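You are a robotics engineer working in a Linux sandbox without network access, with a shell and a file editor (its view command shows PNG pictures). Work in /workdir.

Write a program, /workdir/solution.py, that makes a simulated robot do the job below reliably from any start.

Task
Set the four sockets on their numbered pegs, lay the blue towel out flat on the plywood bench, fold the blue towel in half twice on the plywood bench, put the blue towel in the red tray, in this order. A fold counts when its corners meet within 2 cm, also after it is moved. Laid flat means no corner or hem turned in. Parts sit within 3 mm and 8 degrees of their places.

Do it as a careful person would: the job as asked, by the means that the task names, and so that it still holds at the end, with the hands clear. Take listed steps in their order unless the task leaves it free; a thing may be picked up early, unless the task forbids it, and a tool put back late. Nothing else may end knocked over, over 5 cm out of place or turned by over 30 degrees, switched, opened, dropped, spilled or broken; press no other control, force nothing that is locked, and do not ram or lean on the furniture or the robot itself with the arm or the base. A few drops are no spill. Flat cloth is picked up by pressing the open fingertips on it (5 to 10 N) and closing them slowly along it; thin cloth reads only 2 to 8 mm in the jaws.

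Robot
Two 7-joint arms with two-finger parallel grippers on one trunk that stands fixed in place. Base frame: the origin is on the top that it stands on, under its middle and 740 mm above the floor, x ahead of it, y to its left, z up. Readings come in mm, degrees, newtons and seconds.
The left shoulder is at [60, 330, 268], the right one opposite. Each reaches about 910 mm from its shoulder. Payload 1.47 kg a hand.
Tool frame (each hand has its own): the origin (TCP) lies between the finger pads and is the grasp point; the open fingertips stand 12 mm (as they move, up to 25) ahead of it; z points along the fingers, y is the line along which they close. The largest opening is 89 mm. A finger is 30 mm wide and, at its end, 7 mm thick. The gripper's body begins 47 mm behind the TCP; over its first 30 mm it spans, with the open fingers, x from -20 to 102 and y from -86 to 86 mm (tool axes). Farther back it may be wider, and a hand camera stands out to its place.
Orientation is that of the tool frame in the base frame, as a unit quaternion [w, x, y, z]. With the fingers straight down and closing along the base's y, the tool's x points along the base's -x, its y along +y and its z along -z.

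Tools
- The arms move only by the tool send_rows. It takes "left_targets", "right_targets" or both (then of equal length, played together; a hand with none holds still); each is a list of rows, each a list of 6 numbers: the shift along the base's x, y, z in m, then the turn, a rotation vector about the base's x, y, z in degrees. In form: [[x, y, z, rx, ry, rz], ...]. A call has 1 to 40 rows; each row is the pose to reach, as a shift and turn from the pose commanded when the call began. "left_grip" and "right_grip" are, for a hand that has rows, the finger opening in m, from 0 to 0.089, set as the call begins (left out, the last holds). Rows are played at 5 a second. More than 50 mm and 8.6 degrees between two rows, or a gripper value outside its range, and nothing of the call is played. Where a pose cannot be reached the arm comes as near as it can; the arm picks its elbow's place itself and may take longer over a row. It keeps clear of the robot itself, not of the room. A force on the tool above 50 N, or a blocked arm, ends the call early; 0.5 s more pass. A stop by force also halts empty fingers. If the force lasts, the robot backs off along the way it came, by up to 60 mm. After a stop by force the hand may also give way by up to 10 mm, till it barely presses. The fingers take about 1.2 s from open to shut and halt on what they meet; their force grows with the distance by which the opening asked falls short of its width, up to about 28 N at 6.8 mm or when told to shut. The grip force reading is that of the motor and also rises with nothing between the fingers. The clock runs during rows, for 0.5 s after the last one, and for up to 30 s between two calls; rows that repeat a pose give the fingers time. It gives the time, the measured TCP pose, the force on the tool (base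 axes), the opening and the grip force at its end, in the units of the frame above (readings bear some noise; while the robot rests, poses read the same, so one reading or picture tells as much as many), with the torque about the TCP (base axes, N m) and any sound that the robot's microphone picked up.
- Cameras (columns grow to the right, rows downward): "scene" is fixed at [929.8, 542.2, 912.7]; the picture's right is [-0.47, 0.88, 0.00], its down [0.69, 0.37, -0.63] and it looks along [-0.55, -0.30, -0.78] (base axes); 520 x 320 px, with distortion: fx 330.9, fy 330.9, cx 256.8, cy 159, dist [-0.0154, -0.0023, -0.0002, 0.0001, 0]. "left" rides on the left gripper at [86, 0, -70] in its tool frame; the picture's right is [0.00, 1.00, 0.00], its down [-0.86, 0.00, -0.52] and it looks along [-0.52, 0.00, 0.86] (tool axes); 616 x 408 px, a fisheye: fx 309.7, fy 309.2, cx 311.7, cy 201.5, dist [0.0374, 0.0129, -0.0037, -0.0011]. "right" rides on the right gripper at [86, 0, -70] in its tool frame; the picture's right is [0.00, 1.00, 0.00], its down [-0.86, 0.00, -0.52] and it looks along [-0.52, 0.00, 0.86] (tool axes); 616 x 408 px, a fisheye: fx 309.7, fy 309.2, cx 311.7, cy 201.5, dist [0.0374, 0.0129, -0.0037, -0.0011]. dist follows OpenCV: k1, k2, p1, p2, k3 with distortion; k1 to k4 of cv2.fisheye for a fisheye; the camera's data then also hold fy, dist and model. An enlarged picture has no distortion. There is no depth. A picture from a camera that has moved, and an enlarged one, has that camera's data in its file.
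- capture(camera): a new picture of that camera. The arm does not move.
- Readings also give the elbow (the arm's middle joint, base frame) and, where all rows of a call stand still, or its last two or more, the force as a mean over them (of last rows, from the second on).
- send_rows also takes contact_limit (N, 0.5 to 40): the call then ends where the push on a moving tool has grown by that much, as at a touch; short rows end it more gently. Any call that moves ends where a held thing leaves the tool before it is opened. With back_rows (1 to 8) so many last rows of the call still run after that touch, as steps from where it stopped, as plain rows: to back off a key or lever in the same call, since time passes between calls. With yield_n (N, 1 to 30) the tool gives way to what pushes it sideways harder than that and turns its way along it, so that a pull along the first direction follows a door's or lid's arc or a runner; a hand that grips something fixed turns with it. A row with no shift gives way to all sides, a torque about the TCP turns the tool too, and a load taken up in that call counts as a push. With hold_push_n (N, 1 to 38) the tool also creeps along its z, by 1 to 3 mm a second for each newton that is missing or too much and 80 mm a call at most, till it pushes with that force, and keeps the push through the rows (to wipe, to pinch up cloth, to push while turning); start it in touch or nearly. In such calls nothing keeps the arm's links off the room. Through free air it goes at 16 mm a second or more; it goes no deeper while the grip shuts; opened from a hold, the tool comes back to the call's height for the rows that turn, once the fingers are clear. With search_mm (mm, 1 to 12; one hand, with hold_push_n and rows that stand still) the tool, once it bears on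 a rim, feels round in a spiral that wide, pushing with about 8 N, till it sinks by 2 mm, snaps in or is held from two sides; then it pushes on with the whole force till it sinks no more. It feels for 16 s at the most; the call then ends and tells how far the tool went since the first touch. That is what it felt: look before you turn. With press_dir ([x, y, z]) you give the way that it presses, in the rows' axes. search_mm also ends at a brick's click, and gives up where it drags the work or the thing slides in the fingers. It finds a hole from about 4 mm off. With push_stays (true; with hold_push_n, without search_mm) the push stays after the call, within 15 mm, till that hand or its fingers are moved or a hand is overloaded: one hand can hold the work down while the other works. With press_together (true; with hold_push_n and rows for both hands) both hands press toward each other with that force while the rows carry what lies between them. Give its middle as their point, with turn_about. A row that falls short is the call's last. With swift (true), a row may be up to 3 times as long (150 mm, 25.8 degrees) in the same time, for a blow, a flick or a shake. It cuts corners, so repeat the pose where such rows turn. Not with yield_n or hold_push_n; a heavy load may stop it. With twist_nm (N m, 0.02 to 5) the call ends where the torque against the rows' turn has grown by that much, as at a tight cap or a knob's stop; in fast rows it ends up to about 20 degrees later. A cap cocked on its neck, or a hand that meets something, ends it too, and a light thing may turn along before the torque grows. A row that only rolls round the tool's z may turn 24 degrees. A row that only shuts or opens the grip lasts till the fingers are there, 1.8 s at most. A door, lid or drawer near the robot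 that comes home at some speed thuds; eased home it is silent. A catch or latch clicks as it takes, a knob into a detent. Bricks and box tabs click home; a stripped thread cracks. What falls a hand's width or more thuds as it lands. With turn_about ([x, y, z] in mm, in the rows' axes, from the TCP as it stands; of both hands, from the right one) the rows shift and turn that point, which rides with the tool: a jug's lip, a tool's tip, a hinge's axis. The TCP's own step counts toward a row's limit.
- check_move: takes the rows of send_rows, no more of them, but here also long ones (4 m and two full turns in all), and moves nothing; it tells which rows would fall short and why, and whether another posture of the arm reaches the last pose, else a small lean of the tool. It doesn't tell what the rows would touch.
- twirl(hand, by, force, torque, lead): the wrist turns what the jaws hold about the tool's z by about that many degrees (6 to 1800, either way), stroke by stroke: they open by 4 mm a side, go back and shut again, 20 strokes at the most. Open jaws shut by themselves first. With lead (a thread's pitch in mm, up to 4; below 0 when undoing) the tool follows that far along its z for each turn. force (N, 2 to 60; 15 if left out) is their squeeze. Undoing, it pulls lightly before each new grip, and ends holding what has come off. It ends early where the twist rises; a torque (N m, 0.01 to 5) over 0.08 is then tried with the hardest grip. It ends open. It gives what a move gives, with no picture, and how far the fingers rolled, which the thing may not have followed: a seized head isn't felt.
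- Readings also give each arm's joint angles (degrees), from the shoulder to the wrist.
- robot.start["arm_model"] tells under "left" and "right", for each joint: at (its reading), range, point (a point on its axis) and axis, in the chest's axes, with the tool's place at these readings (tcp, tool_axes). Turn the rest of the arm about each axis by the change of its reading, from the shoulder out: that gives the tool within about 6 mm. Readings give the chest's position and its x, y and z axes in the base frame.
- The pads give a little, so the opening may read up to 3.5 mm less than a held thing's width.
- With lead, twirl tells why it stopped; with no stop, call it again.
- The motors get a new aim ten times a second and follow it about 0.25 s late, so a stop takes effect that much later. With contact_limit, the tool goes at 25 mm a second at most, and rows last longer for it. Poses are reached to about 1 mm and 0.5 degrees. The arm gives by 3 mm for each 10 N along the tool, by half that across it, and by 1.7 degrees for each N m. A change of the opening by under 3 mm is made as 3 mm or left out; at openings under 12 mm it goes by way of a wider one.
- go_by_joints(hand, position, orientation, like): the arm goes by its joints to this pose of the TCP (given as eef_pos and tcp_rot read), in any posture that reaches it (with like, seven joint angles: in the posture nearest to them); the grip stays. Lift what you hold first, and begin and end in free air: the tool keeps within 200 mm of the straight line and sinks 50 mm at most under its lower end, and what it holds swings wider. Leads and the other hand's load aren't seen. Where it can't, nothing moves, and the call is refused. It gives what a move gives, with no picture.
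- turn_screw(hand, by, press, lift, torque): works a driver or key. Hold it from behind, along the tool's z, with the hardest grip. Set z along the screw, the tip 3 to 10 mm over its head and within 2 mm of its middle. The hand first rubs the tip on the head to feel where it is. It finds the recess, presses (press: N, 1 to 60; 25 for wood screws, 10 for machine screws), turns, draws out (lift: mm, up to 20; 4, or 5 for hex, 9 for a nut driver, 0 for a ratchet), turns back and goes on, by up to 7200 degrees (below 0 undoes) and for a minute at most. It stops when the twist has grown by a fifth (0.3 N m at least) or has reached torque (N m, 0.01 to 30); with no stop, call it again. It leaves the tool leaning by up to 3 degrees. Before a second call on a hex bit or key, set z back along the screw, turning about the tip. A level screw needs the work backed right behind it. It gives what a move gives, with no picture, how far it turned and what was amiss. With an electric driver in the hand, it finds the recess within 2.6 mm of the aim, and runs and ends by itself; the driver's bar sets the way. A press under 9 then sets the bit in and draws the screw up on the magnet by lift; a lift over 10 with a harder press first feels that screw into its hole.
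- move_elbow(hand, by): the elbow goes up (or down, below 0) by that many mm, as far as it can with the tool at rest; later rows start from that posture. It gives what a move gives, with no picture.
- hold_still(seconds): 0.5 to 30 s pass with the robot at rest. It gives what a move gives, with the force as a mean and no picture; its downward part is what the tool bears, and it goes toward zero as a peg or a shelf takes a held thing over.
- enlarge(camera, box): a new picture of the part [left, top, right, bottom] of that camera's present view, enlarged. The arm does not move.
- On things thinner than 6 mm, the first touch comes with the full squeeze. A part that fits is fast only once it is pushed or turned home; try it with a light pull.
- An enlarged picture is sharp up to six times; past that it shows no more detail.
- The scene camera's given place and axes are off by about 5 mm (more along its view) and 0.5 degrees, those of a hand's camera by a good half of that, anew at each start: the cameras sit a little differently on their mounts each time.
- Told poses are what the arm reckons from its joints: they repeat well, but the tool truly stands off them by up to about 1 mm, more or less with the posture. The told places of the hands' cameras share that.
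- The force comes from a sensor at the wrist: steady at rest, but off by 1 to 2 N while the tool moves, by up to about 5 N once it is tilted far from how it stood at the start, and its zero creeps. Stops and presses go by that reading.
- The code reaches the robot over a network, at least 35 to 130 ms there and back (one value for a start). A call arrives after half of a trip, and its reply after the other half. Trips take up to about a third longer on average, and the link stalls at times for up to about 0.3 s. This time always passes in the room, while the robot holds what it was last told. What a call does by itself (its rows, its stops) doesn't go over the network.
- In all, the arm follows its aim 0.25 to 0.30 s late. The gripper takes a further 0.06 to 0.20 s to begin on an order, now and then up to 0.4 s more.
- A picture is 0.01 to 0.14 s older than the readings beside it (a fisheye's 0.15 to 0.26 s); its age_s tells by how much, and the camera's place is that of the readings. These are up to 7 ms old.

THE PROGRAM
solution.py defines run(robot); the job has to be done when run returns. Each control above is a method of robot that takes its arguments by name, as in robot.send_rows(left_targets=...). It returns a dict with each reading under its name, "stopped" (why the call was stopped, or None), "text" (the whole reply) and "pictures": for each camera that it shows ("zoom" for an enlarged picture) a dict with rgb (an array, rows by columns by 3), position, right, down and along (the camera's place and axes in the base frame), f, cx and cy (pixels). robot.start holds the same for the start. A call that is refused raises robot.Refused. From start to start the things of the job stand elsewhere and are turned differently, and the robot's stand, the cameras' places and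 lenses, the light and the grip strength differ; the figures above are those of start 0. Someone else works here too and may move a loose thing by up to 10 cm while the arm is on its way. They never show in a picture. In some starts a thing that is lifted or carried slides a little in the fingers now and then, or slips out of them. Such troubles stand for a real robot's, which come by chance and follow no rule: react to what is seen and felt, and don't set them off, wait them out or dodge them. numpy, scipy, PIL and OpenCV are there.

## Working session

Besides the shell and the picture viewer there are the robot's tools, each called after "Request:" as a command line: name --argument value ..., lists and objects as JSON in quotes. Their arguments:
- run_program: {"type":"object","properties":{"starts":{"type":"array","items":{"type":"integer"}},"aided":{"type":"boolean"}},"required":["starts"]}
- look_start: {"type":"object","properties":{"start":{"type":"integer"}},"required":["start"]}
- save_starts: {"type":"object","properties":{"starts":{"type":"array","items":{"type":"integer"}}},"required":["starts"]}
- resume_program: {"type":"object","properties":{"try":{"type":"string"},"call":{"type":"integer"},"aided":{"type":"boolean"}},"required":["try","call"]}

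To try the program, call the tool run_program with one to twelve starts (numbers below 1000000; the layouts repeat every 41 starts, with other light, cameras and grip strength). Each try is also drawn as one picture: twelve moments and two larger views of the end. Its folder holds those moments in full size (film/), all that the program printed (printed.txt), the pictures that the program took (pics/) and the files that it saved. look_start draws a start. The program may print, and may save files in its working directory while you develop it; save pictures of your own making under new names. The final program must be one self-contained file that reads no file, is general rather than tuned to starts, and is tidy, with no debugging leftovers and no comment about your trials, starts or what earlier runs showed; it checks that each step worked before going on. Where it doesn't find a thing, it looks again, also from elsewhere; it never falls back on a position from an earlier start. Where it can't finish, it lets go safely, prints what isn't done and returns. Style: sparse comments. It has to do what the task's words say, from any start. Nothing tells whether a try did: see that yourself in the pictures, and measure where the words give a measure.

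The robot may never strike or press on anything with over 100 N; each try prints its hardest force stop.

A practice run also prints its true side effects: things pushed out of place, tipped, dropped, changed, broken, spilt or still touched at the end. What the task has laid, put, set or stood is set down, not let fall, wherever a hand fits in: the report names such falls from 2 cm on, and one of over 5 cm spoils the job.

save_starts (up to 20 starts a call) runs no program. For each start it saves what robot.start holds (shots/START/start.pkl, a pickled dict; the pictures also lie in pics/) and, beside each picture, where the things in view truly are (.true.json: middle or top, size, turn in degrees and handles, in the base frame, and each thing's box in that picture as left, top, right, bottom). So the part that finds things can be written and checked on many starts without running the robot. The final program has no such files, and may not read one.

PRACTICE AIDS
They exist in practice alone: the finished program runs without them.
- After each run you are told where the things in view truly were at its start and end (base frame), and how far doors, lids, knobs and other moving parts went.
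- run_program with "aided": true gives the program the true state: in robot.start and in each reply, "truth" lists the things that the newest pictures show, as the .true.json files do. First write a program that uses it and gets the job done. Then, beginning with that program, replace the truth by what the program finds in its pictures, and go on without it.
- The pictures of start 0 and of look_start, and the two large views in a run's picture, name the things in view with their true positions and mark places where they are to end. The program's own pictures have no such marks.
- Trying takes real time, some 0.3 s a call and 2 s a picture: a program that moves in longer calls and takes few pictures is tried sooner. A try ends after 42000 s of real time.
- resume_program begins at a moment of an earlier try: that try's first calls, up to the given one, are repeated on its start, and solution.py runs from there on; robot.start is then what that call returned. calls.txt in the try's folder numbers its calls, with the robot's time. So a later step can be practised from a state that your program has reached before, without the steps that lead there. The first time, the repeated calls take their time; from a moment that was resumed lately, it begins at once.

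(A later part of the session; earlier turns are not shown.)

```bash
cd /workdir && wc -l src/*.py && cat t.sh mk.sh && cat src/base.py src/arms.py
```

```text
   263 src/arms.py
   171 src/base.py
    93 src/bench.py
   244 src/cloth.py
    89 src/dbg.py
    63 src/dbg2.py
    38 src/edges.py
    84 src/eyes.py
   310 src/folder.py
    13 src/main.py
   395 src/sockets.py
   262 src/things.py
   575 src/towel.py
  2600 total
#!/bin/bash
cd /workdir; ./b.sh src/cloth.py src/towel.py src/folder.py src/dbg.py src/dbg2.py "$@"
cd /workdir/tmp && python3 -c "import sys; sys.path.insert(0, '/workdir'); import solution" && echo built
#!/bin/bash
# usage: mk.sh file...  (concatenate into solution.py)
cd /workdir
: > solution.py
for f in "$@"; do cat $f >> solution.py; printf '\n\n' >> solution.py; done
python3 -m py_compile solution.py
import contextlib
import copy
import itertools
import math

import cv2
import numpy as np
from scipy import ndimage, optimize, spatial
from scipy.spatial.transform import Rotation

HANDS = ("left", "right")
OPEN = 89.0
UPPER_ARM, FOREARM = 298.0, 351.0
UP = np.array([0.0, 0.0, 1.0])


class Trouble(Exception):
    pass


def other(hand):
    return "right" if hand == "left" else "left"


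def wrap(angle, period=360.0):
    return (angle + period / 2) % period - period / 2


def unit(v):
    v = np.asarray(v, float)
    return v / max(np.linalg.norm(v), 1e-9)


def heading(v):
    return math.degrees(math.atan2(v[1], v[0]))


def toward(angle):
    return np.array([math.cos(math.radians(angle)), math.sin(math.radians(angle))])


def at(xy, z):
    return np.array([xy[0], xy[1], z], float)


def dist(a, b):
    return float(np.linalg.norm(np.asarray(a, float) - np.asarray(b, float)))


def across(v):
    return np.array([-v[1], v[0]])


def cheapest(options, most=None):
    """Those whose cost, which comes first in each, is finite, in its order."""
    return sorted((option for option in options if option[0] < math.inf), key=lambda option: option[0])[:most]


def pose(xy, z, yaw, lean=(0.0, 0.0)):
    """Position, heading of the camera side, and the level direction (degrees long) in which the fingers swing."""
    return np.array([xy[0], xy[1], z, yaw, lean[0], lean[1]], float)


def swing(lean):
    return Rotation.from_rotvec([lean[1], -lean[0], 0.0], degrees=True)


def tool_rot(p):
    return swing(p[4:]) * Rotation.from_euler("ZX", [p[3], 180.0], degrees=True)


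def pose_of(pos, rot, near_yaw):
    fingers = rot.apply(UP)
    lean = unit(fingers[:2]) * math.degrees(math.acos(np.clip(-fingers[2], -1, 1)))
    yaw = heading((swing(lean).inv() * rot).apply([1, 0, 0]))
    return pose(pos, pos[2], near_yaw + wrap(yaw - near_yaw), lean)


def pitched(xy, z, yaw, pitch):
    return pose(xy, z, yaw, pitch * toward(yaw))


def raised(p, by):
    return p + [0, 0, by, 0, 0, 0]


class Picture:
    def __init__(self, data):
        self.data = data
        self.rgb = np.ascontiguousarray(data["rgb"]).astype(np.uint8)
        self.pos = np.array(data["position"], float)
        self.axes = np.array([data["right"], data["down"], data["along"]], float)
        self.f = np.array([data["f"], data.get("fy", data["f"])], float)
        self.c = np.array([data["cx"], data["cy"]], float)
        self.model = data.get("model")
        self.k = np.array(data.get("dist", np.zeros(5)), float)
        self.h, self.w = self.rgb.shape[:2]

    def project(self, points):
        q = (np.asarray(points, float) - self.pos) @ self.axes.T
        k = self.k
        if self.model == "fisheye":
            r = np.maximum(np.hypot(q[..., 0], q[..., 1]), 1e-9)
            t = np.arctan2(r, q[..., 2])
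            t2 = t * t
            bent = t * (1 + t2 * (k[0] + t2 * (k[1] + t2 * (k[2] + t2 * k[3]))))
            uv = q[..., :2] * (np.where(t < 1.4, bent, 9.0) / r)[..., None]
        else:
            uv = q[..., :2] / np.maximum(q[..., 2:], 1e-3)
            r2 = np.minimum((uv ** 2).sum(-1, keepdims=True), 2.0)
            uv = uv * (1 + r2 * (k[0] + r2 * k[1]))
        return uv * self.f + self.c

    def rays(self, pixels):
        uv = (np.asarray(pixels, float) - self.c) / self.f
        bent = np.maximum(np.linalg.norm(uv, axis=-1, keepdims=True), 1e-9)
        k, t = self.k, bent
        for _ in range(8):
            t2 = t * t
            if self.model == "fisheye":
                t = bent / (1 + t2 * (k[0] + t2 * (k[1] + t2 * (k[2] + t2 * k[3]))))
            else:
                t = bent / (1 + t2 * (k[0] + t2 * k[1]))
        if self.model != "fisheye":
            t = np.arctan(t)
        return np.concatenate([uv / bent * np.sin(t), np.cos(t)], -1) @ self.axes

    def on_plane(self, pixels, z):
        d = self.rays(pixels)
        return self.pos + d * ((z - self.pos[2]) / np.minimum(d[..., 2:], -1e-3))

    def shows(self, points, margin=0):
        uv = self.project(points)
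        return ((uv >= margin) & (uv <= np.array([self.w, self.h]) - 1 - margin)).all(-1)

    def sample(self, points, image):
        uv = self.project(points).astype(np.float32)
        return cv2.remap(image, uv[..., 0], uv[..., 1], cv2.INTER_LINEAR)

    def placed(self, pos, axes):
        twin = copy.copy(self)
        twin.pos, twin.axes = pos, axes
        return twin

    def nudged(self, error):
        """Corrected by a shift along the camera's own axes and a roll."""
        turn = Rotation.from_rotvec(error[3] * self.axes[2], degrees=True)
        return self.placed(self.pos + error[:3] @ self.axes, turn.apply(self.axes))


class Grid:
    """A raster on the bench: columns along x, rows along y."""

    def __init__(self, centre, half, step):
        self.step = step
        self.shape = tuple(int(2 * h / step) + 1 for h in np.broadcast_to(half, 2)[::-1])
        self.origin = np.asarray(centre[:2], float) - (np.array(self.shape[::-1]) - 1) * step / 2

    def points(self, z=0.0):
        v, u = np.indices(self.shape)
        return np.dstack([self.origin[0] + u * self.step, self.origin[1] + v * self.step, np.full(self.shape, z)])

    def xy(self, cells):
        return self.origin + np.asarray(cells, float) * self.step

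    def cells(self, xy):
        return (np.asarray(xy, float)[..., :2] - self.origin) / self.step

    def lookup(self, raster, xy):
        cells = np.clip(np.rint(self.cells(xy)).astype(int), 0, np.array(self.shape[::-1]) - 1)
        return raster[cells[..., 1], cells[..., 0]]
def fingertip(opening):
    return 25 - 13 * (opening / OPEN) ** 2.6


def hand_points(opening):
    """The hand's outside, in tool axes."""
    steps = ((0, 0), (7, 0), (7, 9), (13, 19), (13, 32), (23, 42), (38, 58))
    fingers = [(x, side * (opening / 2 + out), fingertip(opening) - back)
               for x in np.linspace(-15, 15, 5) for out, back in steps for side in (1, -1)]
    blocks = (((-20, 20), (-45, -15, 15, 45), (-47,)), ((-38, 38), (-45, -15, 15, 45), (-70, -100, -150, -210)),
              ((-72,), (-25, 0, 25), (-85, -105, -125)), ((55, 75, 102), (-18, 0, 18), (-52, -85)))
    return np.array(fingers + [p for block in blocks for p in itertools.product(*block)], float)


def hand_gap(a, b):
    if dist(a[:3], b[:3]) > 480:
        return math.inf
    return spatial.distance.cdist(*(p[:3] + tool_rot(p).apply(hand_points(40)) for p in (a, b))).min()


def turn_rate(a, b):
    """By how much the tool would turn from a to b at its highest rate on the way."""
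    rots = [tool_rot(p) for p in np.linspace(a, b, 13)]
    return 12 * math.degrees(max((r * s.inv()).magnitude() for r, s in zip(rots, rots[1:])))


class Arms:
    """Both arms in absolute terms. Yaw is not wrapped, so that it follows the last joint."""

    def __init__(self, robot):
        self.robot = robot
        self.now = {}
        self.aim = {}
        self.moving = False
        self.note(robot.start)
        model = robot.start["arm_model"]
        self.shoulder = {h: np.array(model[h]["point"][0]) + robot.start["chest position"] for h in HANDS}
        for hand in HANDS:
            sign = -np.sign(model[hand]["axis"][0][2])
            self.aim[hand] = pose(self.pos(hand), 0, self.azimuth(hand, self.pos(hand)) + sign * self.joints(hand)[6])
            self.settle(hand)

    def note(self, reply):
        self.now.update({k: v for k, v in reply.items() if k != "pictures"})
        return reply

    def pos(self, hand):
        return np.array(self.now[hand + "_eef_pos"], float)

    def rot(self, hand):
        w, x, y, z = self.now[hand + "_tcp_rot"]
        return Rotation.from_quat([x, y, z, w])

    def force(self, hand):
        return np.array(self.now[hand + "_wrist_force"], float)

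    def width(self, hand):
        return float(self.now[hand + "_grip_width"])

    def joints(self, hand):
        return np.array(self.now[hand + "_joint angles"], float)

    def outward(self, hand, xy):
        return unit(np.asarray(xy[:2]) - self.shoulder[hand][:2])

    def azimuth(self, hand, xy):
        return heading(self.outward(hand, xy))

    def radius(self, hand, xy):
        return dist(xy[:2], self.shoulder[hand][:2])

    def wrist(self, hand, p):
        """Where the wrist comes to stand, from the shoulder."""
        return p[:3] + swing(p[4:]).apply(at(-76 * self.outward(hand, p), 247)) - self.shoulder[hand]

    def stretch(self, hand, p):
        wrist = self.wrist(hand, p)
        if wrist[2] < 0 and math.hypot(*wrist[:2]) < 300:
            wrist[2] = 0
        return float(np.linalg.norm(wrist))

    def twist(self, hand, p):
        """About how far the last joint stands from its middle, with the elbow up."""
        wrist, plain = self.wrist(hand, p), p[3] - self.azimuth(hand, p)
        span = np.linalg.norm(wrist)
        dip = math.acos(min(1, (span ** 2 + FOREARM ** 2 - UPPER_ARM ** 2) / (2 * FOREARM * span))) - math.asin(wrist[2] / span)
        forearm = at(math.cos(dip) * unit(wrist[:2]), -math.sin(dip))
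        return abs(plain + wrap(heading(tool_rot(p).apply(forearm, inverse=True)) - plain))

    def strain(self, hand, p):
        """How awkward a pose is for the arm."""
        twist, stretch = self.twist(hand, p), self.stretch(hand, p)
        apart = min(self.radius(other(hand), p[:3] + swing(p[4:]).apply(UP * back)) for back in (80, 247))
        if twist > 155 or not 130 < stretch < 665 or apart < 228 or abs(heading(self.wrist(hand, p))) > 135:
            return math.inf
        return ((twist / 100) ** 2 + (max(0, 190 - stretch) / 25) ** 2 + (max(0, stretch - 570) / 40) ** 2
                + (max(0, 280 - apart) / 30) ** 2 + math.hypot(*p[4:]) / 30)

    def reaching(self, hand, xy, z, yaw=None):
        """Fingers as nearly down as the arm's length allows."""
        yaw = self.aim[hand][3] if yaw is None else yaw
        out = self.outward(hand, xy)
        sense = 1 if self.stretch(hand, pose(xy, z, yaw)) > 400 else -1
        for lean in range(0, 64, 3):
            p = pose(xy, z, yaw, sense * lean * out)
            if 190 < self.stretch(hand, p) < 620:
                break
        return p

    def settle(self, hand):
        """Take the measured pose as the commanded one."""
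        self.aim[hand] = pose_of(self.pos(hand), self.rot(hand), self.aim[hand][3])

    def easy_yaw(self, hand, xy, yaw, period=360.0):
        """The equivalent of yaw that keeps the last joint nearest its middle."""
        middle = self.azimuth(hand, xy)
        return middle + wrap(yaw - middle, period)

    def here(self, hand, xy=None, z=None, yaw=None, lean=None):
        now = self.aim[hand]
        return pose(now if xy is None else xy, now[2] if z is None else z,
                    now[3] if yaw is None else yaw, now[4:] if lean is None else lean)

    def rows(self, hand, poses):
        """Past half a turn the rotation vector grows on instead of flipping."""
        start, turn, rows = self.aim[hand], np.zeros(3), []
        for p in poses:
            short = (tool_rot(p) * tool_rot(start).inv()).as_rotvec(degrees=True)
            turn = min(short, short - 360 * unit(short), key=lambda v: dist(v, turn))
            rows.append(np.r_[(p[:3] - start[:3]) / 1000, turn].tolist())
        return rows

    def send(self, tracks, grips=None, **options):
        """One call; tracks maps a hand to its poses, row by row. Tells whether it was cut short."""
        for hand, poses in tracks.items():
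            options[hand + "_targets"] = self.rows(hand, poses)
        for hand, opening in (grips or {}).items():
            options[hand + "_grip"] = float(np.clip(opening, 0, OPEN)) / 1000
        try:
            reply = self.note(self.robot.send_rows(**options))
        except self.robot.Refused as refusal:
            raise Trouble("a move was refused") from refusal
        self.moving = True
        halt = reply["stopped"] or next((key for key in reply if "out of reach" in key), None)
        for hand, poses in tracks.items():
            self.aim[hand] = np.array(poses[-1], float)
            if halt or "hold_push_n" in options:
                self.settle(hand)
        return halt

    def tracks(self, ways, speed):
        """Rows through the way points of each hand, leg by leg in step."""
        here = {h: self.aim[h] for h in ways}
        tracks = {h: [] for h in ways}
        for leg in range(len(next(iter(ways.values())))):
            count = 0
            for h in ways:
                step = ways[h][leg] - here[h]
                sinking = step[2] < 0 and ways[h][leg][2] < 130
                count = max(count, math.ceil(np.linalg.norm(step[:3]) / min(speed / 5, 48) - 0.01),
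                            math.ceil(-step[2] / 18 - 0.01) * sinking,
                            math.ceil(turn_rate(here[h], ways[h][leg]) / 8.3 - 0.01))
            for h in ways:
                tracks[h] += list(np.linspace(here[h], ways[h][leg], count + 1)[1:])
                here[h] = ways[h][leg]
        return {h: t or [ways[h][-1]] for h, t in tracks.items()}

    def way(self, hand, goal, z, start=None):
        """Up to height z, round the arm's own foot, and down."""
        start = self.aim[hand] if start is None else start
        a, b = raised(start, max(0, z - start[2])), raised(goal, max(0, z - goal[2]))
        points, first, last = [a], self.azimuth(hand, a), self.azimuth(hand, b)
        nearest = min(self.radius(hand, p) for p in np.linspace(a, b, 11))
        if nearest < 220 and abs(last - first) > 30:
            for share in np.linspace(0, 1, 2 + int(abs(last - first) / 30))[1:-1]:
                radius = max(230, (1 - share) * self.radius(hand, a) + share * self.radius(hand, b))
                xy = self.shoulder[hand][:2] + radius * toward(first + share * (last - first))
                points.append(np.r_[xy, (a + share * (b - a))[2:]])
        return points + [b, goal]

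    def withdraw(self, hand, z):
        """Up to height z; where that is barred, back along the fingers or away from the robot."""
        for _ in range(4):
            p = self.aim[hand]
            if p[2] > z - 3 or not self.attempt({hand: [self.here(hand, z=z)]}):
                return
            p = self.aim[hand]
            for way in (swing(p[4:]).apply(UP), at(unit(p[:2]), 1), at(self.outward(hand, p), 1),
                        at(self.outward(other(hand), p), 0.3)):
                steps = [p + np.r_[d * way, 0, 0, 0] for d in (10, 20, 30)]
                if self.possible({hand: steps}) and not self.attempt({hand: steps[-1:]}):
                    break

    def astray(self, hand):
        """Whether the upper arm has rolled so far that rows may soon lead nowhere."""
        return abs(self.joints(hand)[2]) > 65

    def unwind(self, hand, goal, like):
        self.withdraw(hand, 220)
        x, y, z, w = tool_rot(goal).as_quat()
        try:
            self.note(self.robot.go_by_joints(hand=hand, position=goal[:3].tolist(), orientation=[w, x, y, z], like=like))
        except self.robot.Refused:
            return
        self.aim[hand], self.moving = goal, True
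        self.settle(hand)

    def clashes(self, tracks):
        """Whether these rows bring one hand against the other."""
        least = min(12, hand_gap(*self.aim.values()) - 2)
        return any(hand_gap(*row) < least for row in zip(*(tracks.get(h, itertools.repeat(self.aim[h])) for h in HANDS)))

    def possible(self, ways):
        if self.clashes(self.tracks(ways, 240)):
            return False
        here = {h: self.aim[h] for h in ways}
        tracks = {h: [] for h in ways}
        for leg in zip(*ways.values()):
            if all(np.allclose(p, here[h]) for h, p in zip(ways, leg)):
                continue
            count = 1 + int(max(np.abs(p - here[h])[3:].sum() for h, p in zip(ways, leg)) / 60)
            for h, p in zip(ways, leg):
                tracks[h] += list(np.linspace(here[h], p, count + 1)[1:])
                here[h] = p
        if not any(tracks.values()):
            return True
        picks = np.unique(np.linspace(0, max(map(len, tracks.values())) - 1, 40).round().astype(int))
        try:
            reply = self.robot.check_move(**{h + "_targets": self.rows(h, np.array(t)[picks]) for h, t in tracks.items()})
        except self.robot.Refused:
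            return False
        return not any("fall short" in key for key in reply)

    def attempt(self, ways, speed=240.0, grips=None, **options):
        tracks = self.tracks(ways, speed)
        if self.clashes(tracks):
            return "the hands would touch"
        while True:
            total = len(next(iter(tracks.values())))
            count = 1
            while count < min(40, total) and all(
                    np.abs(t[count][3:] - self.aim[h][3:]).sum() < 170 for h, t in tracks.items()):
                count += 1
            halt = self.send({h: t[:count] for h, t in tracks.items()}, grips, **options)
            if halt or count == total:
                return halt
            tracks, grips = {h: t[count:] for h, t in tracks.items()}, None

    def follow(self, ways, **options):
        halt = self.attempt(ways, **options)
        if halt:
            raise Trouble("a move was cut short: " + halt)

    def move(self, hand, *way, grip=None, **options):
        self.follow({hand: list(way)}, grips=None if grip is None else {hand: grip}, **options)

    def grip(self, hands, opening, rows=1, **options):
        hands = [hands] if isinstance(hands, str) else hands
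        self.send({h: [self.aim[h]] * rows for h in hands}, {h: opening for h in hands}, **options)

    def wait(self, seconds):
        self.note(self.robot.hold_still(seconds=seconds))
        self.moving = False
```

```bash
cd /workdir && cat src/towel.py
```

```text
HOVER, LOW, HIGH = 150.0, 280.0, 860.0
HELD = 1.25
SWEEP = (0, 180)
# Turning a half over: angle, share of the way, height. Kept low, so that the fold only rolls on and no slack is left.
TURN = ((35, 0.05, 35), (70, 0.15, 60), (105, 0.32, 75), (135, 0.52, 72), (160, 0.75, 50), (180, 1, 12))
PINCH, PLUCK, SCOOP, BITE = 36.0, 50.0, 55.0, 42.0


def on_tips(xy, z, yaw, lean=(0.0, 0.0)):
    """The pose that has the shut fingertips at this place."""
    p = pose(xy, z, yaw, lean)
    p[:3] += swing(p[4:]).apply(24 * UP)
    return p


def on_lower_tip(xy, z, opening, yaw, lean):
    p = pose(xy, z, yaw, lean)
    rot = tool_rot(p)
    p[:3] += rot.apply([0, np.sign(rot.apply([0, 1, 0])[2]) * opening / 2, -fingertip(opening)])
    return p


def tips_of(p):
    return p[:3] - swing(p[4:]).apply(24 * UP)


def shifted(p, by):
    return p + np.r_[by, 0, 0, 0, 0]


def beside(point, yaw, lean, back):
    """Camera down, the fingers toward this point from where yaw heads."""
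    return pose(point[:2] + back * toward(yaw), point[2], yaw, -lean * toward(yaw))


class Spot:
    """A place to take hold, the heading along which the jaws close there, and that in which the cloth runs off.

    From a closer view, update tells where the place has got to."""

    def __init__(self, xy, closing, inward=0.0, update=None, opening=PINCH, corner=False):
        self.xy, self.closing, self.inward = xy, closing, inward
        self.update, self.opening, self.corner = update, opening, corner
        self.caught = False

    @classmethod
    def on_hem(cls, sheet, hem, along):
        xy = hem.spot(along)
        return cls(xy, heading(hem.along), heading(hem.tip.inward), lambda seen: xy + sheet.slide(seen, xy))

    @classmethod
    def on_corner(cls, sheet, tip, inset=38, opening=PINCH):
        xy = tip.xy + inset * tip.inward
        return cls(xy, heading(tip.inward), heading(tip.inward), lambda seen: xy + sheet.slide(seen, xy), opening, True)

    @classmethod
    def on_side(cls, sheet, ends, near, inward, closing, inset, opening=PINCH):
        xy = sheet.nearest(near) + inset * inward
        return cls(xy, heading(inward) + closing, heading(inward), lambda seen: xy + sheet.slide(seen, xy, *ends), opening)

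    @classmethod
    def anywhere(cls, xy, closing):
        def update(seen):
            if seen.depth(xy) < 8:
                raise Trouble("the towel does not lie as expected")
            return xy

        return cls(xy, closing, closing, update, PLUCK)


class Landing:
    """Where the middle of a held line ends, its heading and its way of travel.

    The descent tells how far back and how high it goes till then; beyond is the room that the hands need after it."""

    def __init__(self, end, angle, n, descent, beyond=0):
        self.end, self.angle, self.n, self.descent, self.beyond = end, angle, n, descent, beyond


class Overhang(Landing):
    """The doubled towel, drawn in over the bench's edge so that no corner hooks under, till one pair of corners juts out.

    There a hand can take both layers by their faces. The other, the keeper, still holds that end of the fold."""

    def __init__(self, edge, inward, skew, keeper):
        n, hang = toward(heading(inward) - skew), LONG / 2 - 12
        self.edge, self.inward, self.skew, self.sense = edge, inward, skew, np.sign(skew)
        self.keeper, self.out = keeper, -self.sense * across(n)
        self.near = edge - (41 + abs(skew) / 6) * inward
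        self.far = self.near - SHORT * self.out
        start, angle = hang + 115, 90 + wrap(heading(self.out) + (-90 if keeper == "left" else 90))
        super().__init__((self.near + self.far) / 2 + (hang - 3) * n, angle, n,
                         [(start, hang + 22), (start, hang - 65), (160, 95), (65, 70), (0, 8)])
        self.holds = [self.end + s * (SHORT / 2 - 19) * self.out for s in (1, -1)]

    def keeping(self, yaw, tilt):
        """The keeper's way when this half is turned over."""
        a, b = self.holds
        return [on_tips(a + share * (b - a), z, yaw - self.sense * angle, -tilt * toward(angle)[1] * self.n) for angle, share, z in TURN]

    def taking(self, arms):
        """For each way of the other hand: cost, place of its lower fingertip, poses that bring it there, way over."""
        for lean, slant, camera in itertools.product((58, 45), (10, -10, 30), (0, 180)):
            yaw = arms.easy_yaw(other(self.keeper), self.near, heading(self.n) + camera)
            attitudes = [(yaw + self.sense * (angle - 90) * (1 - slant / 90),
                          lean * toward(heading(self.n) + self.sense * slant * toward(angle)[1])) for angle, *_ in ((0,), *TURN)]
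            tip, low = self.near + 23 * self.n - 19 * self.out, max(-48, 16 - 84 * toward(lean)[1])
            p = on_lower_tip(tip, low, 84, *attitudes[0])
            points = p[:3] + tool_rot(p).apply(hand_points(84))
            clear = max(-3, ((points[points[:, 2] < 6, :2] - self.edge) @ self.inward).max() + 4)
            if clear < 14:
                under = [on_lower_tip(tip - back * self.inward, z, 84, *attitudes[0])
                         for back, z in ((50, 70), (50, low), (clear, low), (clear, 9), (0, 9))]
                way = self.far + 23 * self.n + 25 * self.out - tip
                over = [on_tips(tip + share * way, z, *attitude) for (_, share, z), attitude in zip(TURN, attitudes[1:])]
                yield (58 - lean) / 8 + abs(slant - 10) / 15 + (clear + 3) / 2, tip, under, over


class ClothHands:
    """Pinching, hanging and laying, with the choice of where."""

    def __init__(self, worker):
        self.worker, self.arms, self.eyes, self.bench = worker, worker.arms, worker.eyes, worker.bench
        self.holding = {}
        self.spoilt = []

    def map_room(self, tray):
        def inside(mask):
            return (ndimage.distance_transform_edt(mask) - ndimage.distance_transform_edt(~mask)) * bench.grid.step

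        bench = self.bench
        xy = bench.grid.points()[..., :2]
        bench.relief = np.maximum(WALL_TOP * ndimage.binary_dilation(bench.wall), RIM_TOP * (abs(tray.gap(xy) + 2) < 9))
        free = ~bench.wall & (tray.gap(xy) > 0) & (bench.rail.gap(xy) > 0) & (np.linalg.norm(xy, axis=2) > 55)
        for hand in HANDS:
            free &= np.linalg.norm(xy - self.arms.shoulder[hand][:2], axis=2) > 68
        self.room, self.clear = inside(free & bench.top), inside(free)
        cells = xy[::4, ::4][self.room[::4, ::4] > 10]
        self.cells = cells[self.awkward("left", cells) + self.awkward("right", cells) < 40]
        self.centre = self.cells[np.argmin(self.cramped(self.cells, 250) / 20 + self.awkward_pair(
            self.cells + [0, 230], self.cells - [0, 230]))]
        self.spot = self.cells[np.argmin(self.cramped(self.cells, 220) + (((self.cells - [300, 0]) / 14) ** 2).sum(1))]

    def cramped(self, xy, margin):
        return (np.maximum(0, margin - self.bench.lookup(self.room, xy)) / 10) ** 2

    def hemmed_in(self, xy, margin):
        """As cramped, but beyond the bench's edge there is room."""
        return (np.maximum(0, margin - self.bench.lookup(self.clear, xy)) / 10) ** 2

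    def awkward(self, hand, xy):
        """A quick guess at the strain of working at these places."""
        own, apart = (np.linalg.norm(xy - self.arms.shoulder[h][:2], axis=-1) for h in (hand, other(hand)))
        return ((np.maximum(0, 300 - own) / 45) ** 2 + (np.maximum(0, own - 540) / 55) ** 2
                + (np.maximum(0, 300 - apart) / 30) ** 2 + (np.maximum(0, 130 - xy[..., 0]) / 30) ** 2)

    def awkward_pair(self, a, b):
        sine = (a - b)[..., 1] / np.linalg.norm(a - b, axis=-1)
        return np.minimum(self.awkward("left", a) + self.awkward("right", b) + 2 * (1 - sine) ** 4,
                          self.awkward("left", b) + self.awkward("right", a) + 2 * (1 + sine) ** 4)

    def aloft(self, hand, xy, z, yaw):
        """The fingertips at this place, as nearly down as the arm's length allows."""
        out = self.arms.outward(hand, xy)
        sense = 1 if self.arms.stretch(hand, on_tips(xy, z, yaw)) > 400 else -1
        for lean in range(0, 64, 3):
            p = on_tips(xy, max(z, 7 + lean / 4), yaw, sense * lean * out)
            if 190 < self.arms.stretch(hand, p) < 610:
                break
        return p

    def toil(self, hand, p, opening=PINCH):
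        """The strain of a pose; without bound where the hand would touch something other than the bench."""
        points = p[:3] + tool_rot(p).apply(hand_points(opening))
        height = self.bench.height(points[:, :2], margin=6, cloth=0)
        return math.inf if ((height > 0) & (points[:, 2] < height + 5)).any() else self.arms.strain(hand, p)

    def worst(self, hand, poses):
        return max(self.toil(hand, p) for p in poses)

    def pinches(self, hand, spot):
        """Cost and pose of each way for this hand to take hold there."""
        options = []
        for turn, pitch in itertools.product((90, -90), (0,) if spot.opening == SCOOP else (0, -12, -24, 12, 24)):
            yaw = self.arms.easy_yaw(hand, spot.xy, spot.closing + turn)
            p = on_tips(spot.xy + np.sign(pitch) * 8 * toward(yaw), abs(pitch) / 4, yaw, pitch * toward(yaw))
            cost = self.toil(hand, p, spot.opening) + abs(pitch) / 15 + 5 * sum(dist(p, old) < 14 for old in self.spoilt)
            options.append((cost, p))
        return cheapest(options)

    def singles(self, hands, spot, cost=0.0):
        return [(cost + more, {hand: (p, spot)}) for hand in hands for more, p in self.pinches(hand, spot)]

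    def pairings(self, left, right):
        crossing = 2 * (1 - unit(left.xy - right.xy)[1]) ** 4
        for (cost, p), (more, q) in itertools.product(self.pinches("left", left), self.pinches("right", right)):
            gap = min(hand_gap(p, q), hand_gap(on_tips(left.xy, 0, p[3]), on_tips(right.xy, 0, q[3])))
            if gap > 16:
                yield cost + more + crossing + (max(0, 45 - gap) / 16) ** 2, {"left": (p, left), "right": (q, right)}

    def hover(self, p):
        return raised(p, HOVER - p[2])

    def approach(self, grips):
        """Brings the hands, one after the other, over their pinches if the way down is open."""
        arms = self.arms
        for order in itertools.permutations(grips):
            ways = {hand: [arms.aim[hand]] for hand in grips}
            for hand in order:
                for p in arms.way(hand, self.hover(grips[hand][0]), TRAVEL):
                    for h in grips:
                        ways[h].append(p if h == hand else ways[h][-1])
            if arms.possible({h: ways[h] + [grips[h][0]] for h in grips}):
                for hand in order:
                    p, spot = grips[hand]
                    arms.move(hand, *arms.way(hand, self.hover(p), TRAVEL), grip=spot.opening)
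                return True
        return False

    def reach(self, options):
        """Approaches the cheapest option that works; each is a cost and, hand by hand, a pose and its spot."""
        options = cheapest(options, 8)
        for afresh in (False, True):
            for hand in HANDS:
                if hand not in self.holding and (afresh or self.arms.astray(hand)):
                    self.worker.park(hand)
            for _, grips in options:
                for hand in HANDS:
                    if hand not in grips and hand not in self.holding:
                        self.worker.park(hand)
                if self.approach(grips):
                    return grips
        raise Trouble("the towel is out of reach")

    def glance(self, hand):
        return Sheet(self.bench, [self.eyes.look(hand)], self.arms.aim[hand], half=300, step=1.0)

    def take(self, options):
        """Both hands look before either touches, and they close together, so that neither pulls the other's place away."""
        grips, poses = self.reach(options), {}
        self.spoilt += [p for p, _ in grips.values()]
        for hand, (p, spot) in grips.items():
            poses[hand] = shifted(p, spot.update(self.glance(hand)) - spot.xy)
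        self.arms.follow({hand: [self.hover(p), raised(p, 30)] for hand, p in poses.items()})
        for hand, (_, spot) in grips.items():
            self.holding[hand] = spot
            if spot.opening == SCOOP:
                self.sweep(hand, poses.pop(hand), spot, (46, 38, 29, 21, 13, 7), 4.3)
                self.clamp([hand])
            elif spot.opening == PLUCK and self.pluck(hand, poses[hand]):
                del poses[hand]
        self.pinch(poses)
        if min(map(self.arms.width, grips)) < HELD:
            raise Trouble("the pinch is empty")
        del self.spoilt[-len(grips):]
        return grips

    def touch(self, hand, p):
        halt = self.arms.attempt({hand: [raised(p, -5)]}, contact_limit=4)
        if not halt or "reach" in halt:
            raise Trouble("the fingers met nothing")

    def pluck(self, hand, p):
        """Takes a fold that stands up. Tells whether there was one."""
        self.arms.move(hand, raised(p, 22))
        self.arms.grip(hand, 0)
        return self.arms.width(hand) > HELD

    def pinch(self, poses):
        arms = self.arms
        for wider, press in ((0, 7), (8, 10)):
            if not poses:
                break
            for hand, p in poses.items():
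                opening = self.holding[hand].opening + wider
                arms.move(hand, raised(p, 16), grip=opening)
                self.touch(hand, p)
            for width, rows in ((opening, 3), (6, 2)):
                arms.grip(list(poses), width, rows=rows, hold_push_n=press, press_dir=[0, 0, -1])
            self.clamp(poses)
            poses = {hand: p for hand, p in poses.items() if arms.width(hand) < HELD}

    def clamp(self, hands):
        """Eases the press, under which the jaws may leave out their last step with its squeeze."""
        self.arms.send({hand: [raised(self.arms.aim[hand], 1.8)] for hand in hands}, {hand: 0 for hand in hands})

    def sweep(self, hand, p, spot, openings, thick):
        """The inner finger pins cloth this thick while the outer one, on the bench, sweeps it up or out."""
        arms, inward = self.arms, toward(spot.inward)

        def stance(opening, z):
            slope = thick / max(opening, 24)
            return on_lower_tip(p[:2] + (SCOOP / 2 - opening) * inward, z + 7 * slope, opening, p[3], math.degrees(slope) * inward)

        arms.move(hand, stance(SCOOP, 18))
        self.touch(hand, stance(SCOOP, 0))
        z = arms.aim[hand][2] - stance(SCOOP, 2)[2]
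        for opening in (SCOOP, *openings):
            arms.send({hand: [stance(opening, z)]}, {hand: opening})

    def flatten(self, spot):
        """Draws out a ridge that lies between the fingers."""
        (hand, (p, _)), = self.reach(self.singles(HANDS, spot)).items()
        self.sweep(hand, shifted(p, spot.update(self.glance(hand)) - spot.xy), spot, (63, 71, 78, 85), 0.1)
        p = shifted(self.arms.aim[hand], -8 * toward(spot.inward))
        self.arms.move(hand, p, raised(p, 60), speed=100)

    def line(self):
        """Middle, heading and length of the line from the right fingertips to the left."""
        a, b = (tips_of(self.arms.aim[hand])[:2] for hand in HANDS)
        return (a + b) / 2, 90 + wrap(heading(a - b) - 90), dist(a, b)

    def abreast(self, stations, turns):
        """Way points of both hands; a station is a line's middle, heading, length and height."""
        return {hand: [self.aloft(hand, middle + self.worker.side(hand) * span / 2 * toward(angle), z, angle + turns[hand])
                       for middle, angle, span, z in stations] for hand in HANDS}

    def turns(self):
        return {hand: self.arms.aim[hand][3] - self.line()[1] for hand in HANDS}

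    def hoist(self, z, longest):
        """Lifts what both hands hold and pulls it taut."""
        arms, turns = self.arms, self.turns()
        middle, angle, span = self.line()
        for share in (0, 0.3, 0.6, 1):
            stations = [(middle + share * u ** 2 * (self.centre - middle), angle, span - 4, u * z) for u in (1 / 3, 2 / 3, 1)]
            taut = self.abreast([(stations[-1][0], angle, longest, z)], turns)
            ways = self.abreast(stations, turns)
            if arms.possible({hand: ways[hand] + taut[hand] for hand in HANDS}):
                break
        else:
            raise Trouble("the towel cannot be lifted there")
        arms.follow(ways, speed=130)
        self.tauten(longest)

    def tauten(self, longest):
        arms, (middle, angle, _) = self.arms, self.line()
        taut = self.abreast([(middle, angle, longest, tips_of(arms.aim["left"])[2])], self.turns())

        def tension():
            return (arms.force("right") - arms.force("left"))[:2] @ toward(angle) / 2

        slack = tension()
        for _ in range(4):
            if not arms.attempt(taut, contact_limit=2.2) or tension() > slack + 1.3:
                break
        self.check_hold()
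        return self.line()[2]

    def swivel(self, hand, turn):
        """Turns this hand against the held line, with some slack. Gives the taut length after that."""
        arms, (middle, angle, span), turns = self.arms, self.line(), self.turns()
        slack = [(middle, angle, span - 30, tips_of(arms.aim[hand])[2])]
        before, after = self.abreast(slack, turns), self.abreast(slack, {**turns, hand: turn})
        ways = {h: before[h] + after[h] for h in HANDS}
        if arms.twist(hand, after[hand][0]) > 150 or not arms.possible(ways):
            return 0
        arms.follow(ways)
        return self.tauten(LONG)

    def untwist(self, hand, sense):
        """A corner that was caught in the air may be wound half a turn. Unwound, it lets the hem reach farther."""
        first = 180 * round(self.turns()[hand] / 180)
        best = max((first + sense * turn for turn in SWEEP), key=lambda turn: self.swivel(hand, turn))
        if not self.swivel(hand, best + 20 * sense):
            self.swivel(hand, best - 20 * sense)

    def check_hold(self):
        if min(self.arms.width(hand) for hand in self.holding) < 1:
            raise Trouble("the towel slipped")

    def descent(self, hang, drag, last=7):
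        """How far short of its end and how high the held edge goes while a hanging sheet is laid."""
        taut = [(hang * u ** 2 + drag * (0.6 * u ** 3 + 0.4 * u), hang * u) for u in (0.85, 0.65, 0.45, 0.25)]
        return [(hang + drag + 45, hang + 22), *taut, (0, last)]

    def lay_places(self, shape, full_drag, sides, onward, last):
        """Where to lay a hanging sheet; shape is its outline along and behind the held line."""
        cover = np.linspace(np.linspace(shape[0], shape[1], 5), np.linspace(shape[3], shape[2], 5), 6).reshape(-1, 2)
        hang, span = cover[:, 1].max(), self.line()[2]
        for angle, side, drag in itertools.product(range(0, 181, 10), sides, (full_drag, 5)):
            e = toward(angle)
            n = side * across(e)

            def place(s, t):
                return self.cells + s * e - t * n

            cost = np.max([self.cramped(place(s, t), 40) + self.hemmed_in(place(s, t + drag), 10) / 3 for s, t in cover], 0)
            cost[cost > 40] = math.inf
            for back, weight in ((0, 1), (hang + drag + 45, 0.15)):
                cost += weight * (self.awkward("left", place(span / 2, back)) + self.awkward("right", place(-span / 2, back)))
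            cost += 2 * (1 - e[1]) ** 4 + onward(place) + (full_drag - drag) / 20
            for _ in range(2):
                best = int(np.argmin(cost))
                yield cost[best], Landing(self.cells[best], angle, n, self.descent(hang, drag, last), 35)
                cost = cost + 99 * (np.linalg.norm(self.cells - self.cells[best], axis=1) < 35)

    def lay(self, places):
        """Draws what hangs between the hands down on the bench, at the cheapest of these landings that works."""
        arms, turns = self.arms, self.turns()
        middle, angle, span = self.line()
        options = []
        for cost, place in cheapest(places, 50):
            down = [(place.end - back * place.n, place.angle, span - 3, z) for back, z in place.descent]
            over = [(middle + s * (down[0][0] - middle), angle + s * (place.angle - angle), *down[0][2:]) for s in (0.25, 0.5, 0.75, 1)]
            over, down = self.abreast(over, turns), self.abreast(down, turns)
            cost += sum(self.worst(hand, way + [shifted(way[-1], place.beyond * place.n)]) for hand, way in down.items())
            options.append((cost + abs(place.angle - angle) / 60, place, over, down))
        for _, place, over, down in cheapest(options):
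            if arms.possible({hand: [*over[hand], shifted(way[0], -20 * place.n), *way] for hand, way in down.items()}):
                arms.follow(over, speed=140)
                arms.wait(0.5)
                self.check_hold()
                arms.follow(down, speed=110)
                return place
        raise Trouble("there is no room for the towel")

    def release(self, hands):
        hands = list(hands)
        for hand in hands:
            del self.holding[hand]
        self.arms.grip(hands, 30)
        self.arms.attempt({hand: [raised(self.arms.aim[hand], 100)] for hand in hands})

    def unpinch(self, n):
        """Lands the two held corners tip outward, draws them taut and opens the pinches while pressing."""
        arms, line = self.arms, toward(self.line()[1])

        def moved(*steps):
            return {hand: [raised(shifted(arms.aim[hand], out * self.worker.side(hand) * line + on * n), up)
                           for out, on, up in steps] for hand in HANDS}

        arms.follow(moved((-10, -3, -13), (-17, -5, -21), (-3, 13, -21)), speed=60)
        for hand in HANDS:
            arms.attempt({hand: [raised(arms.aim[hand], -12)]}, contact_limit=4)
        self.holding = {}
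        arms.send(moved(*[(0, 0, -2.4)] * 4), {hand: 40 for hand in HANDS})
        arms.attempt(moved((14, 14, 0)), speed=60)
        arms.attempt(moved((0, 0, 100)))

    def turn_over(self, place):
        """Takes the jutting corners from below and above, and with both hands turns their half over onto the other."""
        arms, keeper, hand = self.arms, place.keeper, other(place.keeper)
        options = cheapest((cost + self.worst(hand, under + over), tip, under, over) for cost, tip, under, over in place.taking(arms))
        for (_, tip, under, over), tilt in itertools.product(options, (35, 15, 0)):
            keeping = place.keeping(arms.aim[keeper][3], tilt)
            if arms.possible({hand: under + over, keeper: [arms.aim[keeper]] * len(under) + keeping}):
                break
        else:
            raise Trouble("the corners are out of reach")
        arms.move(hand, *under[:2], grip=84)
        arms.move(hand, *under[2:], contact_limit=6)
        for opening in (62, 40, 20, 0):
            arms.send({hand: [on_lower_tip(tip, 9, opening, under[0][3], under[0][4:])]}, {hand: opening})
        if arms.width(hand) < HELD:
            arms.move(hand, under[0], grip=84)
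            raise Trouble("the corners were missed")
        self.holding[hand] = Spot(tip, 0)
        arms.follow({hand: over, keeper: keeping}, speed=100)
        self.check_hold()
        del self.holding[hand]
        p = on_lower_tip(tips_of(over[-1]), 14, 24, over[-1][3], over[-1][4:])
        arms.send({hand: [p]}, {hand: 24})
        p = shifted(p, -45 * unit(p[4:]))
        arms.move(hand, p, speed=60)
        arms.move(hand, raised(p, 100))
        self.release([keeper])

    def pat_down(self, hand, places):
        """Lets go of a scooped edge and presses it flat."""
        arms, p = self.arms, self.arms.aim[hand]
        del self.holding[hand]
        arms.grip(hand, 40)
        arms.move(hand, raised(p, 40))
        for by in places:
            arms.move(hand, raised(shifted(p, by), 32), grip=12)
            arms.attempt({hand: [raised(arms.aim[hand], -45)]}, contact_limit=6)
            arms.move(hand, raised(arms.aim[hand], 50))

    def dangle(self, hand, z=HIGH, turn=0):
        """Lets the towel hang from level fingers, high over the open bench."""
        way = turn - 80 * self.worker.side(hand)
        return on_tips(self.spot, z, way, 95 * toward(way))

    def find_tail(self, hand, tip):
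        """Goes round the hanging towel's lower end, camera down. Gives nothing if that is out of view."""
        arms, views = self.arms, []
        yaws = self.worker.side(hand) * np.array([97, 67, 37]) - np.clip(tip[1], -40, 40) / 5
        for yaw in yaws[::1 if abs(arms.aim[hand][3]) > 55 else -1]:
            arms.attempt({hand: [beside(tip - 28 * UP, yaw, 60, 160)]}, grips={hand: OPEN})
            sights = low_points(self.eyes.look(hand), tip[:2])
            if sights:
                views.append(sights)
                tail = Tail(views, tip)
                tip = np.clip(tail.tip, at(self.spot - 130, LOW), at(self.spot + 130, LOW + 170))
            elif not views:
                break
        return tail if len(views) > 1 and dist(tail.tip, tip) < 1 else None

    def close_on(self, hand, tail):
        """Comes up from below, the pads as nearly along the corner's plane as may be. Tells whether it holds."""
        arms, options = self.arms, []
        for yaw in self.worker.side(hand) * np.arange(20, 101, 5):
            way = [beside(tail.hold - 45 * UP, yaw, 85, 130), beside(tail.hold - 45 * UP, yaw, 108, 60), beside(tail.hold, yaw, 108, 5)]
            askew = abs(wrap(yaw - tail.plane, 180))
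            if askew < 33 and dist(beside(tail.hold, yaw, 0, 377)[:2], arms.shoulder[hand][:2]) > 250:
                options.append((askew ** 2 + (abs(yaw) - 55) ** 2 / 5, way))
        for _, way in cheapest(options):
            if arms.possible({hand: way}):
                arms.move(hand, *way[:2])
                arms.move(hand, way[2], speed=90)
                arms.grip(hand, 0)
                if arms.width(hand) > HELD:
                    self.holding[hand] = Spot(tail.hold, 0, corner=True)
                    self.holding[hand].caught = True
                    return True
                arms.move(hand, way[0], grip=OPEN)
                break
        return False

    def catch(self, hand):
        """Hangs the towel up and takes its lowest corner flat between the other hand's pads, which leaves no crease."""
        arms, free = self.arms, other(hand)
        heights = itertools.cycle((HIGH, 760, 660) if self.holding[hand].corner else (670, 590, 760, HIGH))
        z, turns, tip = next(heights), [0], at(self.spot, LOW + 50)
        if arms.astray(free) or dist(arms.aim[free][:2], self.spot) < 150 or arms.aim[free][2] < 280:
            self.worker.park(free)
        if arms.aim[hand][2] < 200:
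            arms.move(hand, arms.here(hand, z=200))
        for _ in range(9):
            if len(turns) > 1 or dist(arms.aim[hand], self.dangle(hand, z, turns[0])) > 1:
                arms.move(hand, *(self.dangle(hand, z, turn) for turn in turns), speed=200)
                arms.wait(1)
            self.check_hold()
            tail, turn = self.find_tail(free, tip), turns[-1]
            if not tail:
                z, turns, tip = next(heights), [turn], at(self.spot, LOW + 50)
                arms.attempt({free: [beside(tip, 60 * self.worker.side(free), 60, 220)]})
            elif tail.doubt < 3.5 and self.close_on(free, tail):
                return
            else:
                askew = 55 * self.worker.side(free) - tail.plane
                more = min((t - turn for t in range(-45, 46, 5) if abs(t - turn) > 18), key=lambda t: abs(wrap(askew - t, 180)))
                turns = np.linspace(turn, turn + more, 5)
                tip = at(self.spot, 0) + Rotation.from_euler("z", more, degrees=True).apply(tail.tip - at(self.spot, 0))
        raise Trouble("no corner was caught")

    def level(self, upper):
        """Brings both holds side by side, fingers down, by turning the line between them."""
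        arms, lower, side = self.arms, other(upper), self.worker.side(upper)
        radius = max(85, 0.4 * dist(arms.aim[upper][:3], arms.aim[lower][:3]))
        half = radius * toward(90 * side)
        arms.follow({upper: [pose(self.spot + 0.8 * half, 340 + radius, 0, 45 * toward(-50 * side)), pose(self.spot + half, 340, 90 * side)],
                     lower: [beside(at(self.spot - 0.7 * half, 340), -75 * side, 55, 0), pose(self.spot - half, 340, -90 * side)]}, speed=200)
        self.check_hold()

    def keep_one(self):
        """After a mishap: lets go with all but one hand that is worth going on with, and names it."""
        arms = self.arms
        aloft = [hand for hand, spot in self.holding.items() if arms.width(hand) > 1 and (arms.pos(hand)[2] > 90 or spot.caught)]
        for hand in [hand for hand in self.holding if hand not in aloft[:1]]:
            self.release([hand])
        return aloft[0] if aloft else None

    def let_go(self):
        """Puts down whatever is still held, in the open."""
        arms, hand = self.arms, self.keep_one()
        if hand and arms.pos(hand)[2] > 90:
            way = unit(self.centre - arms.shoulder[other(hand)][:2])
            arms.attempt({hand: [self.aloft(hand, self.centre + t * way, z, arms.azimuth(hand, self.centre))
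                                 for t, z in ((-60, 520), (70, 40))]}, speed=200)
        if hand:
            self.release([hand])
        for hand in HANDS:
            arms.withdraw(hand, HOVER)
```

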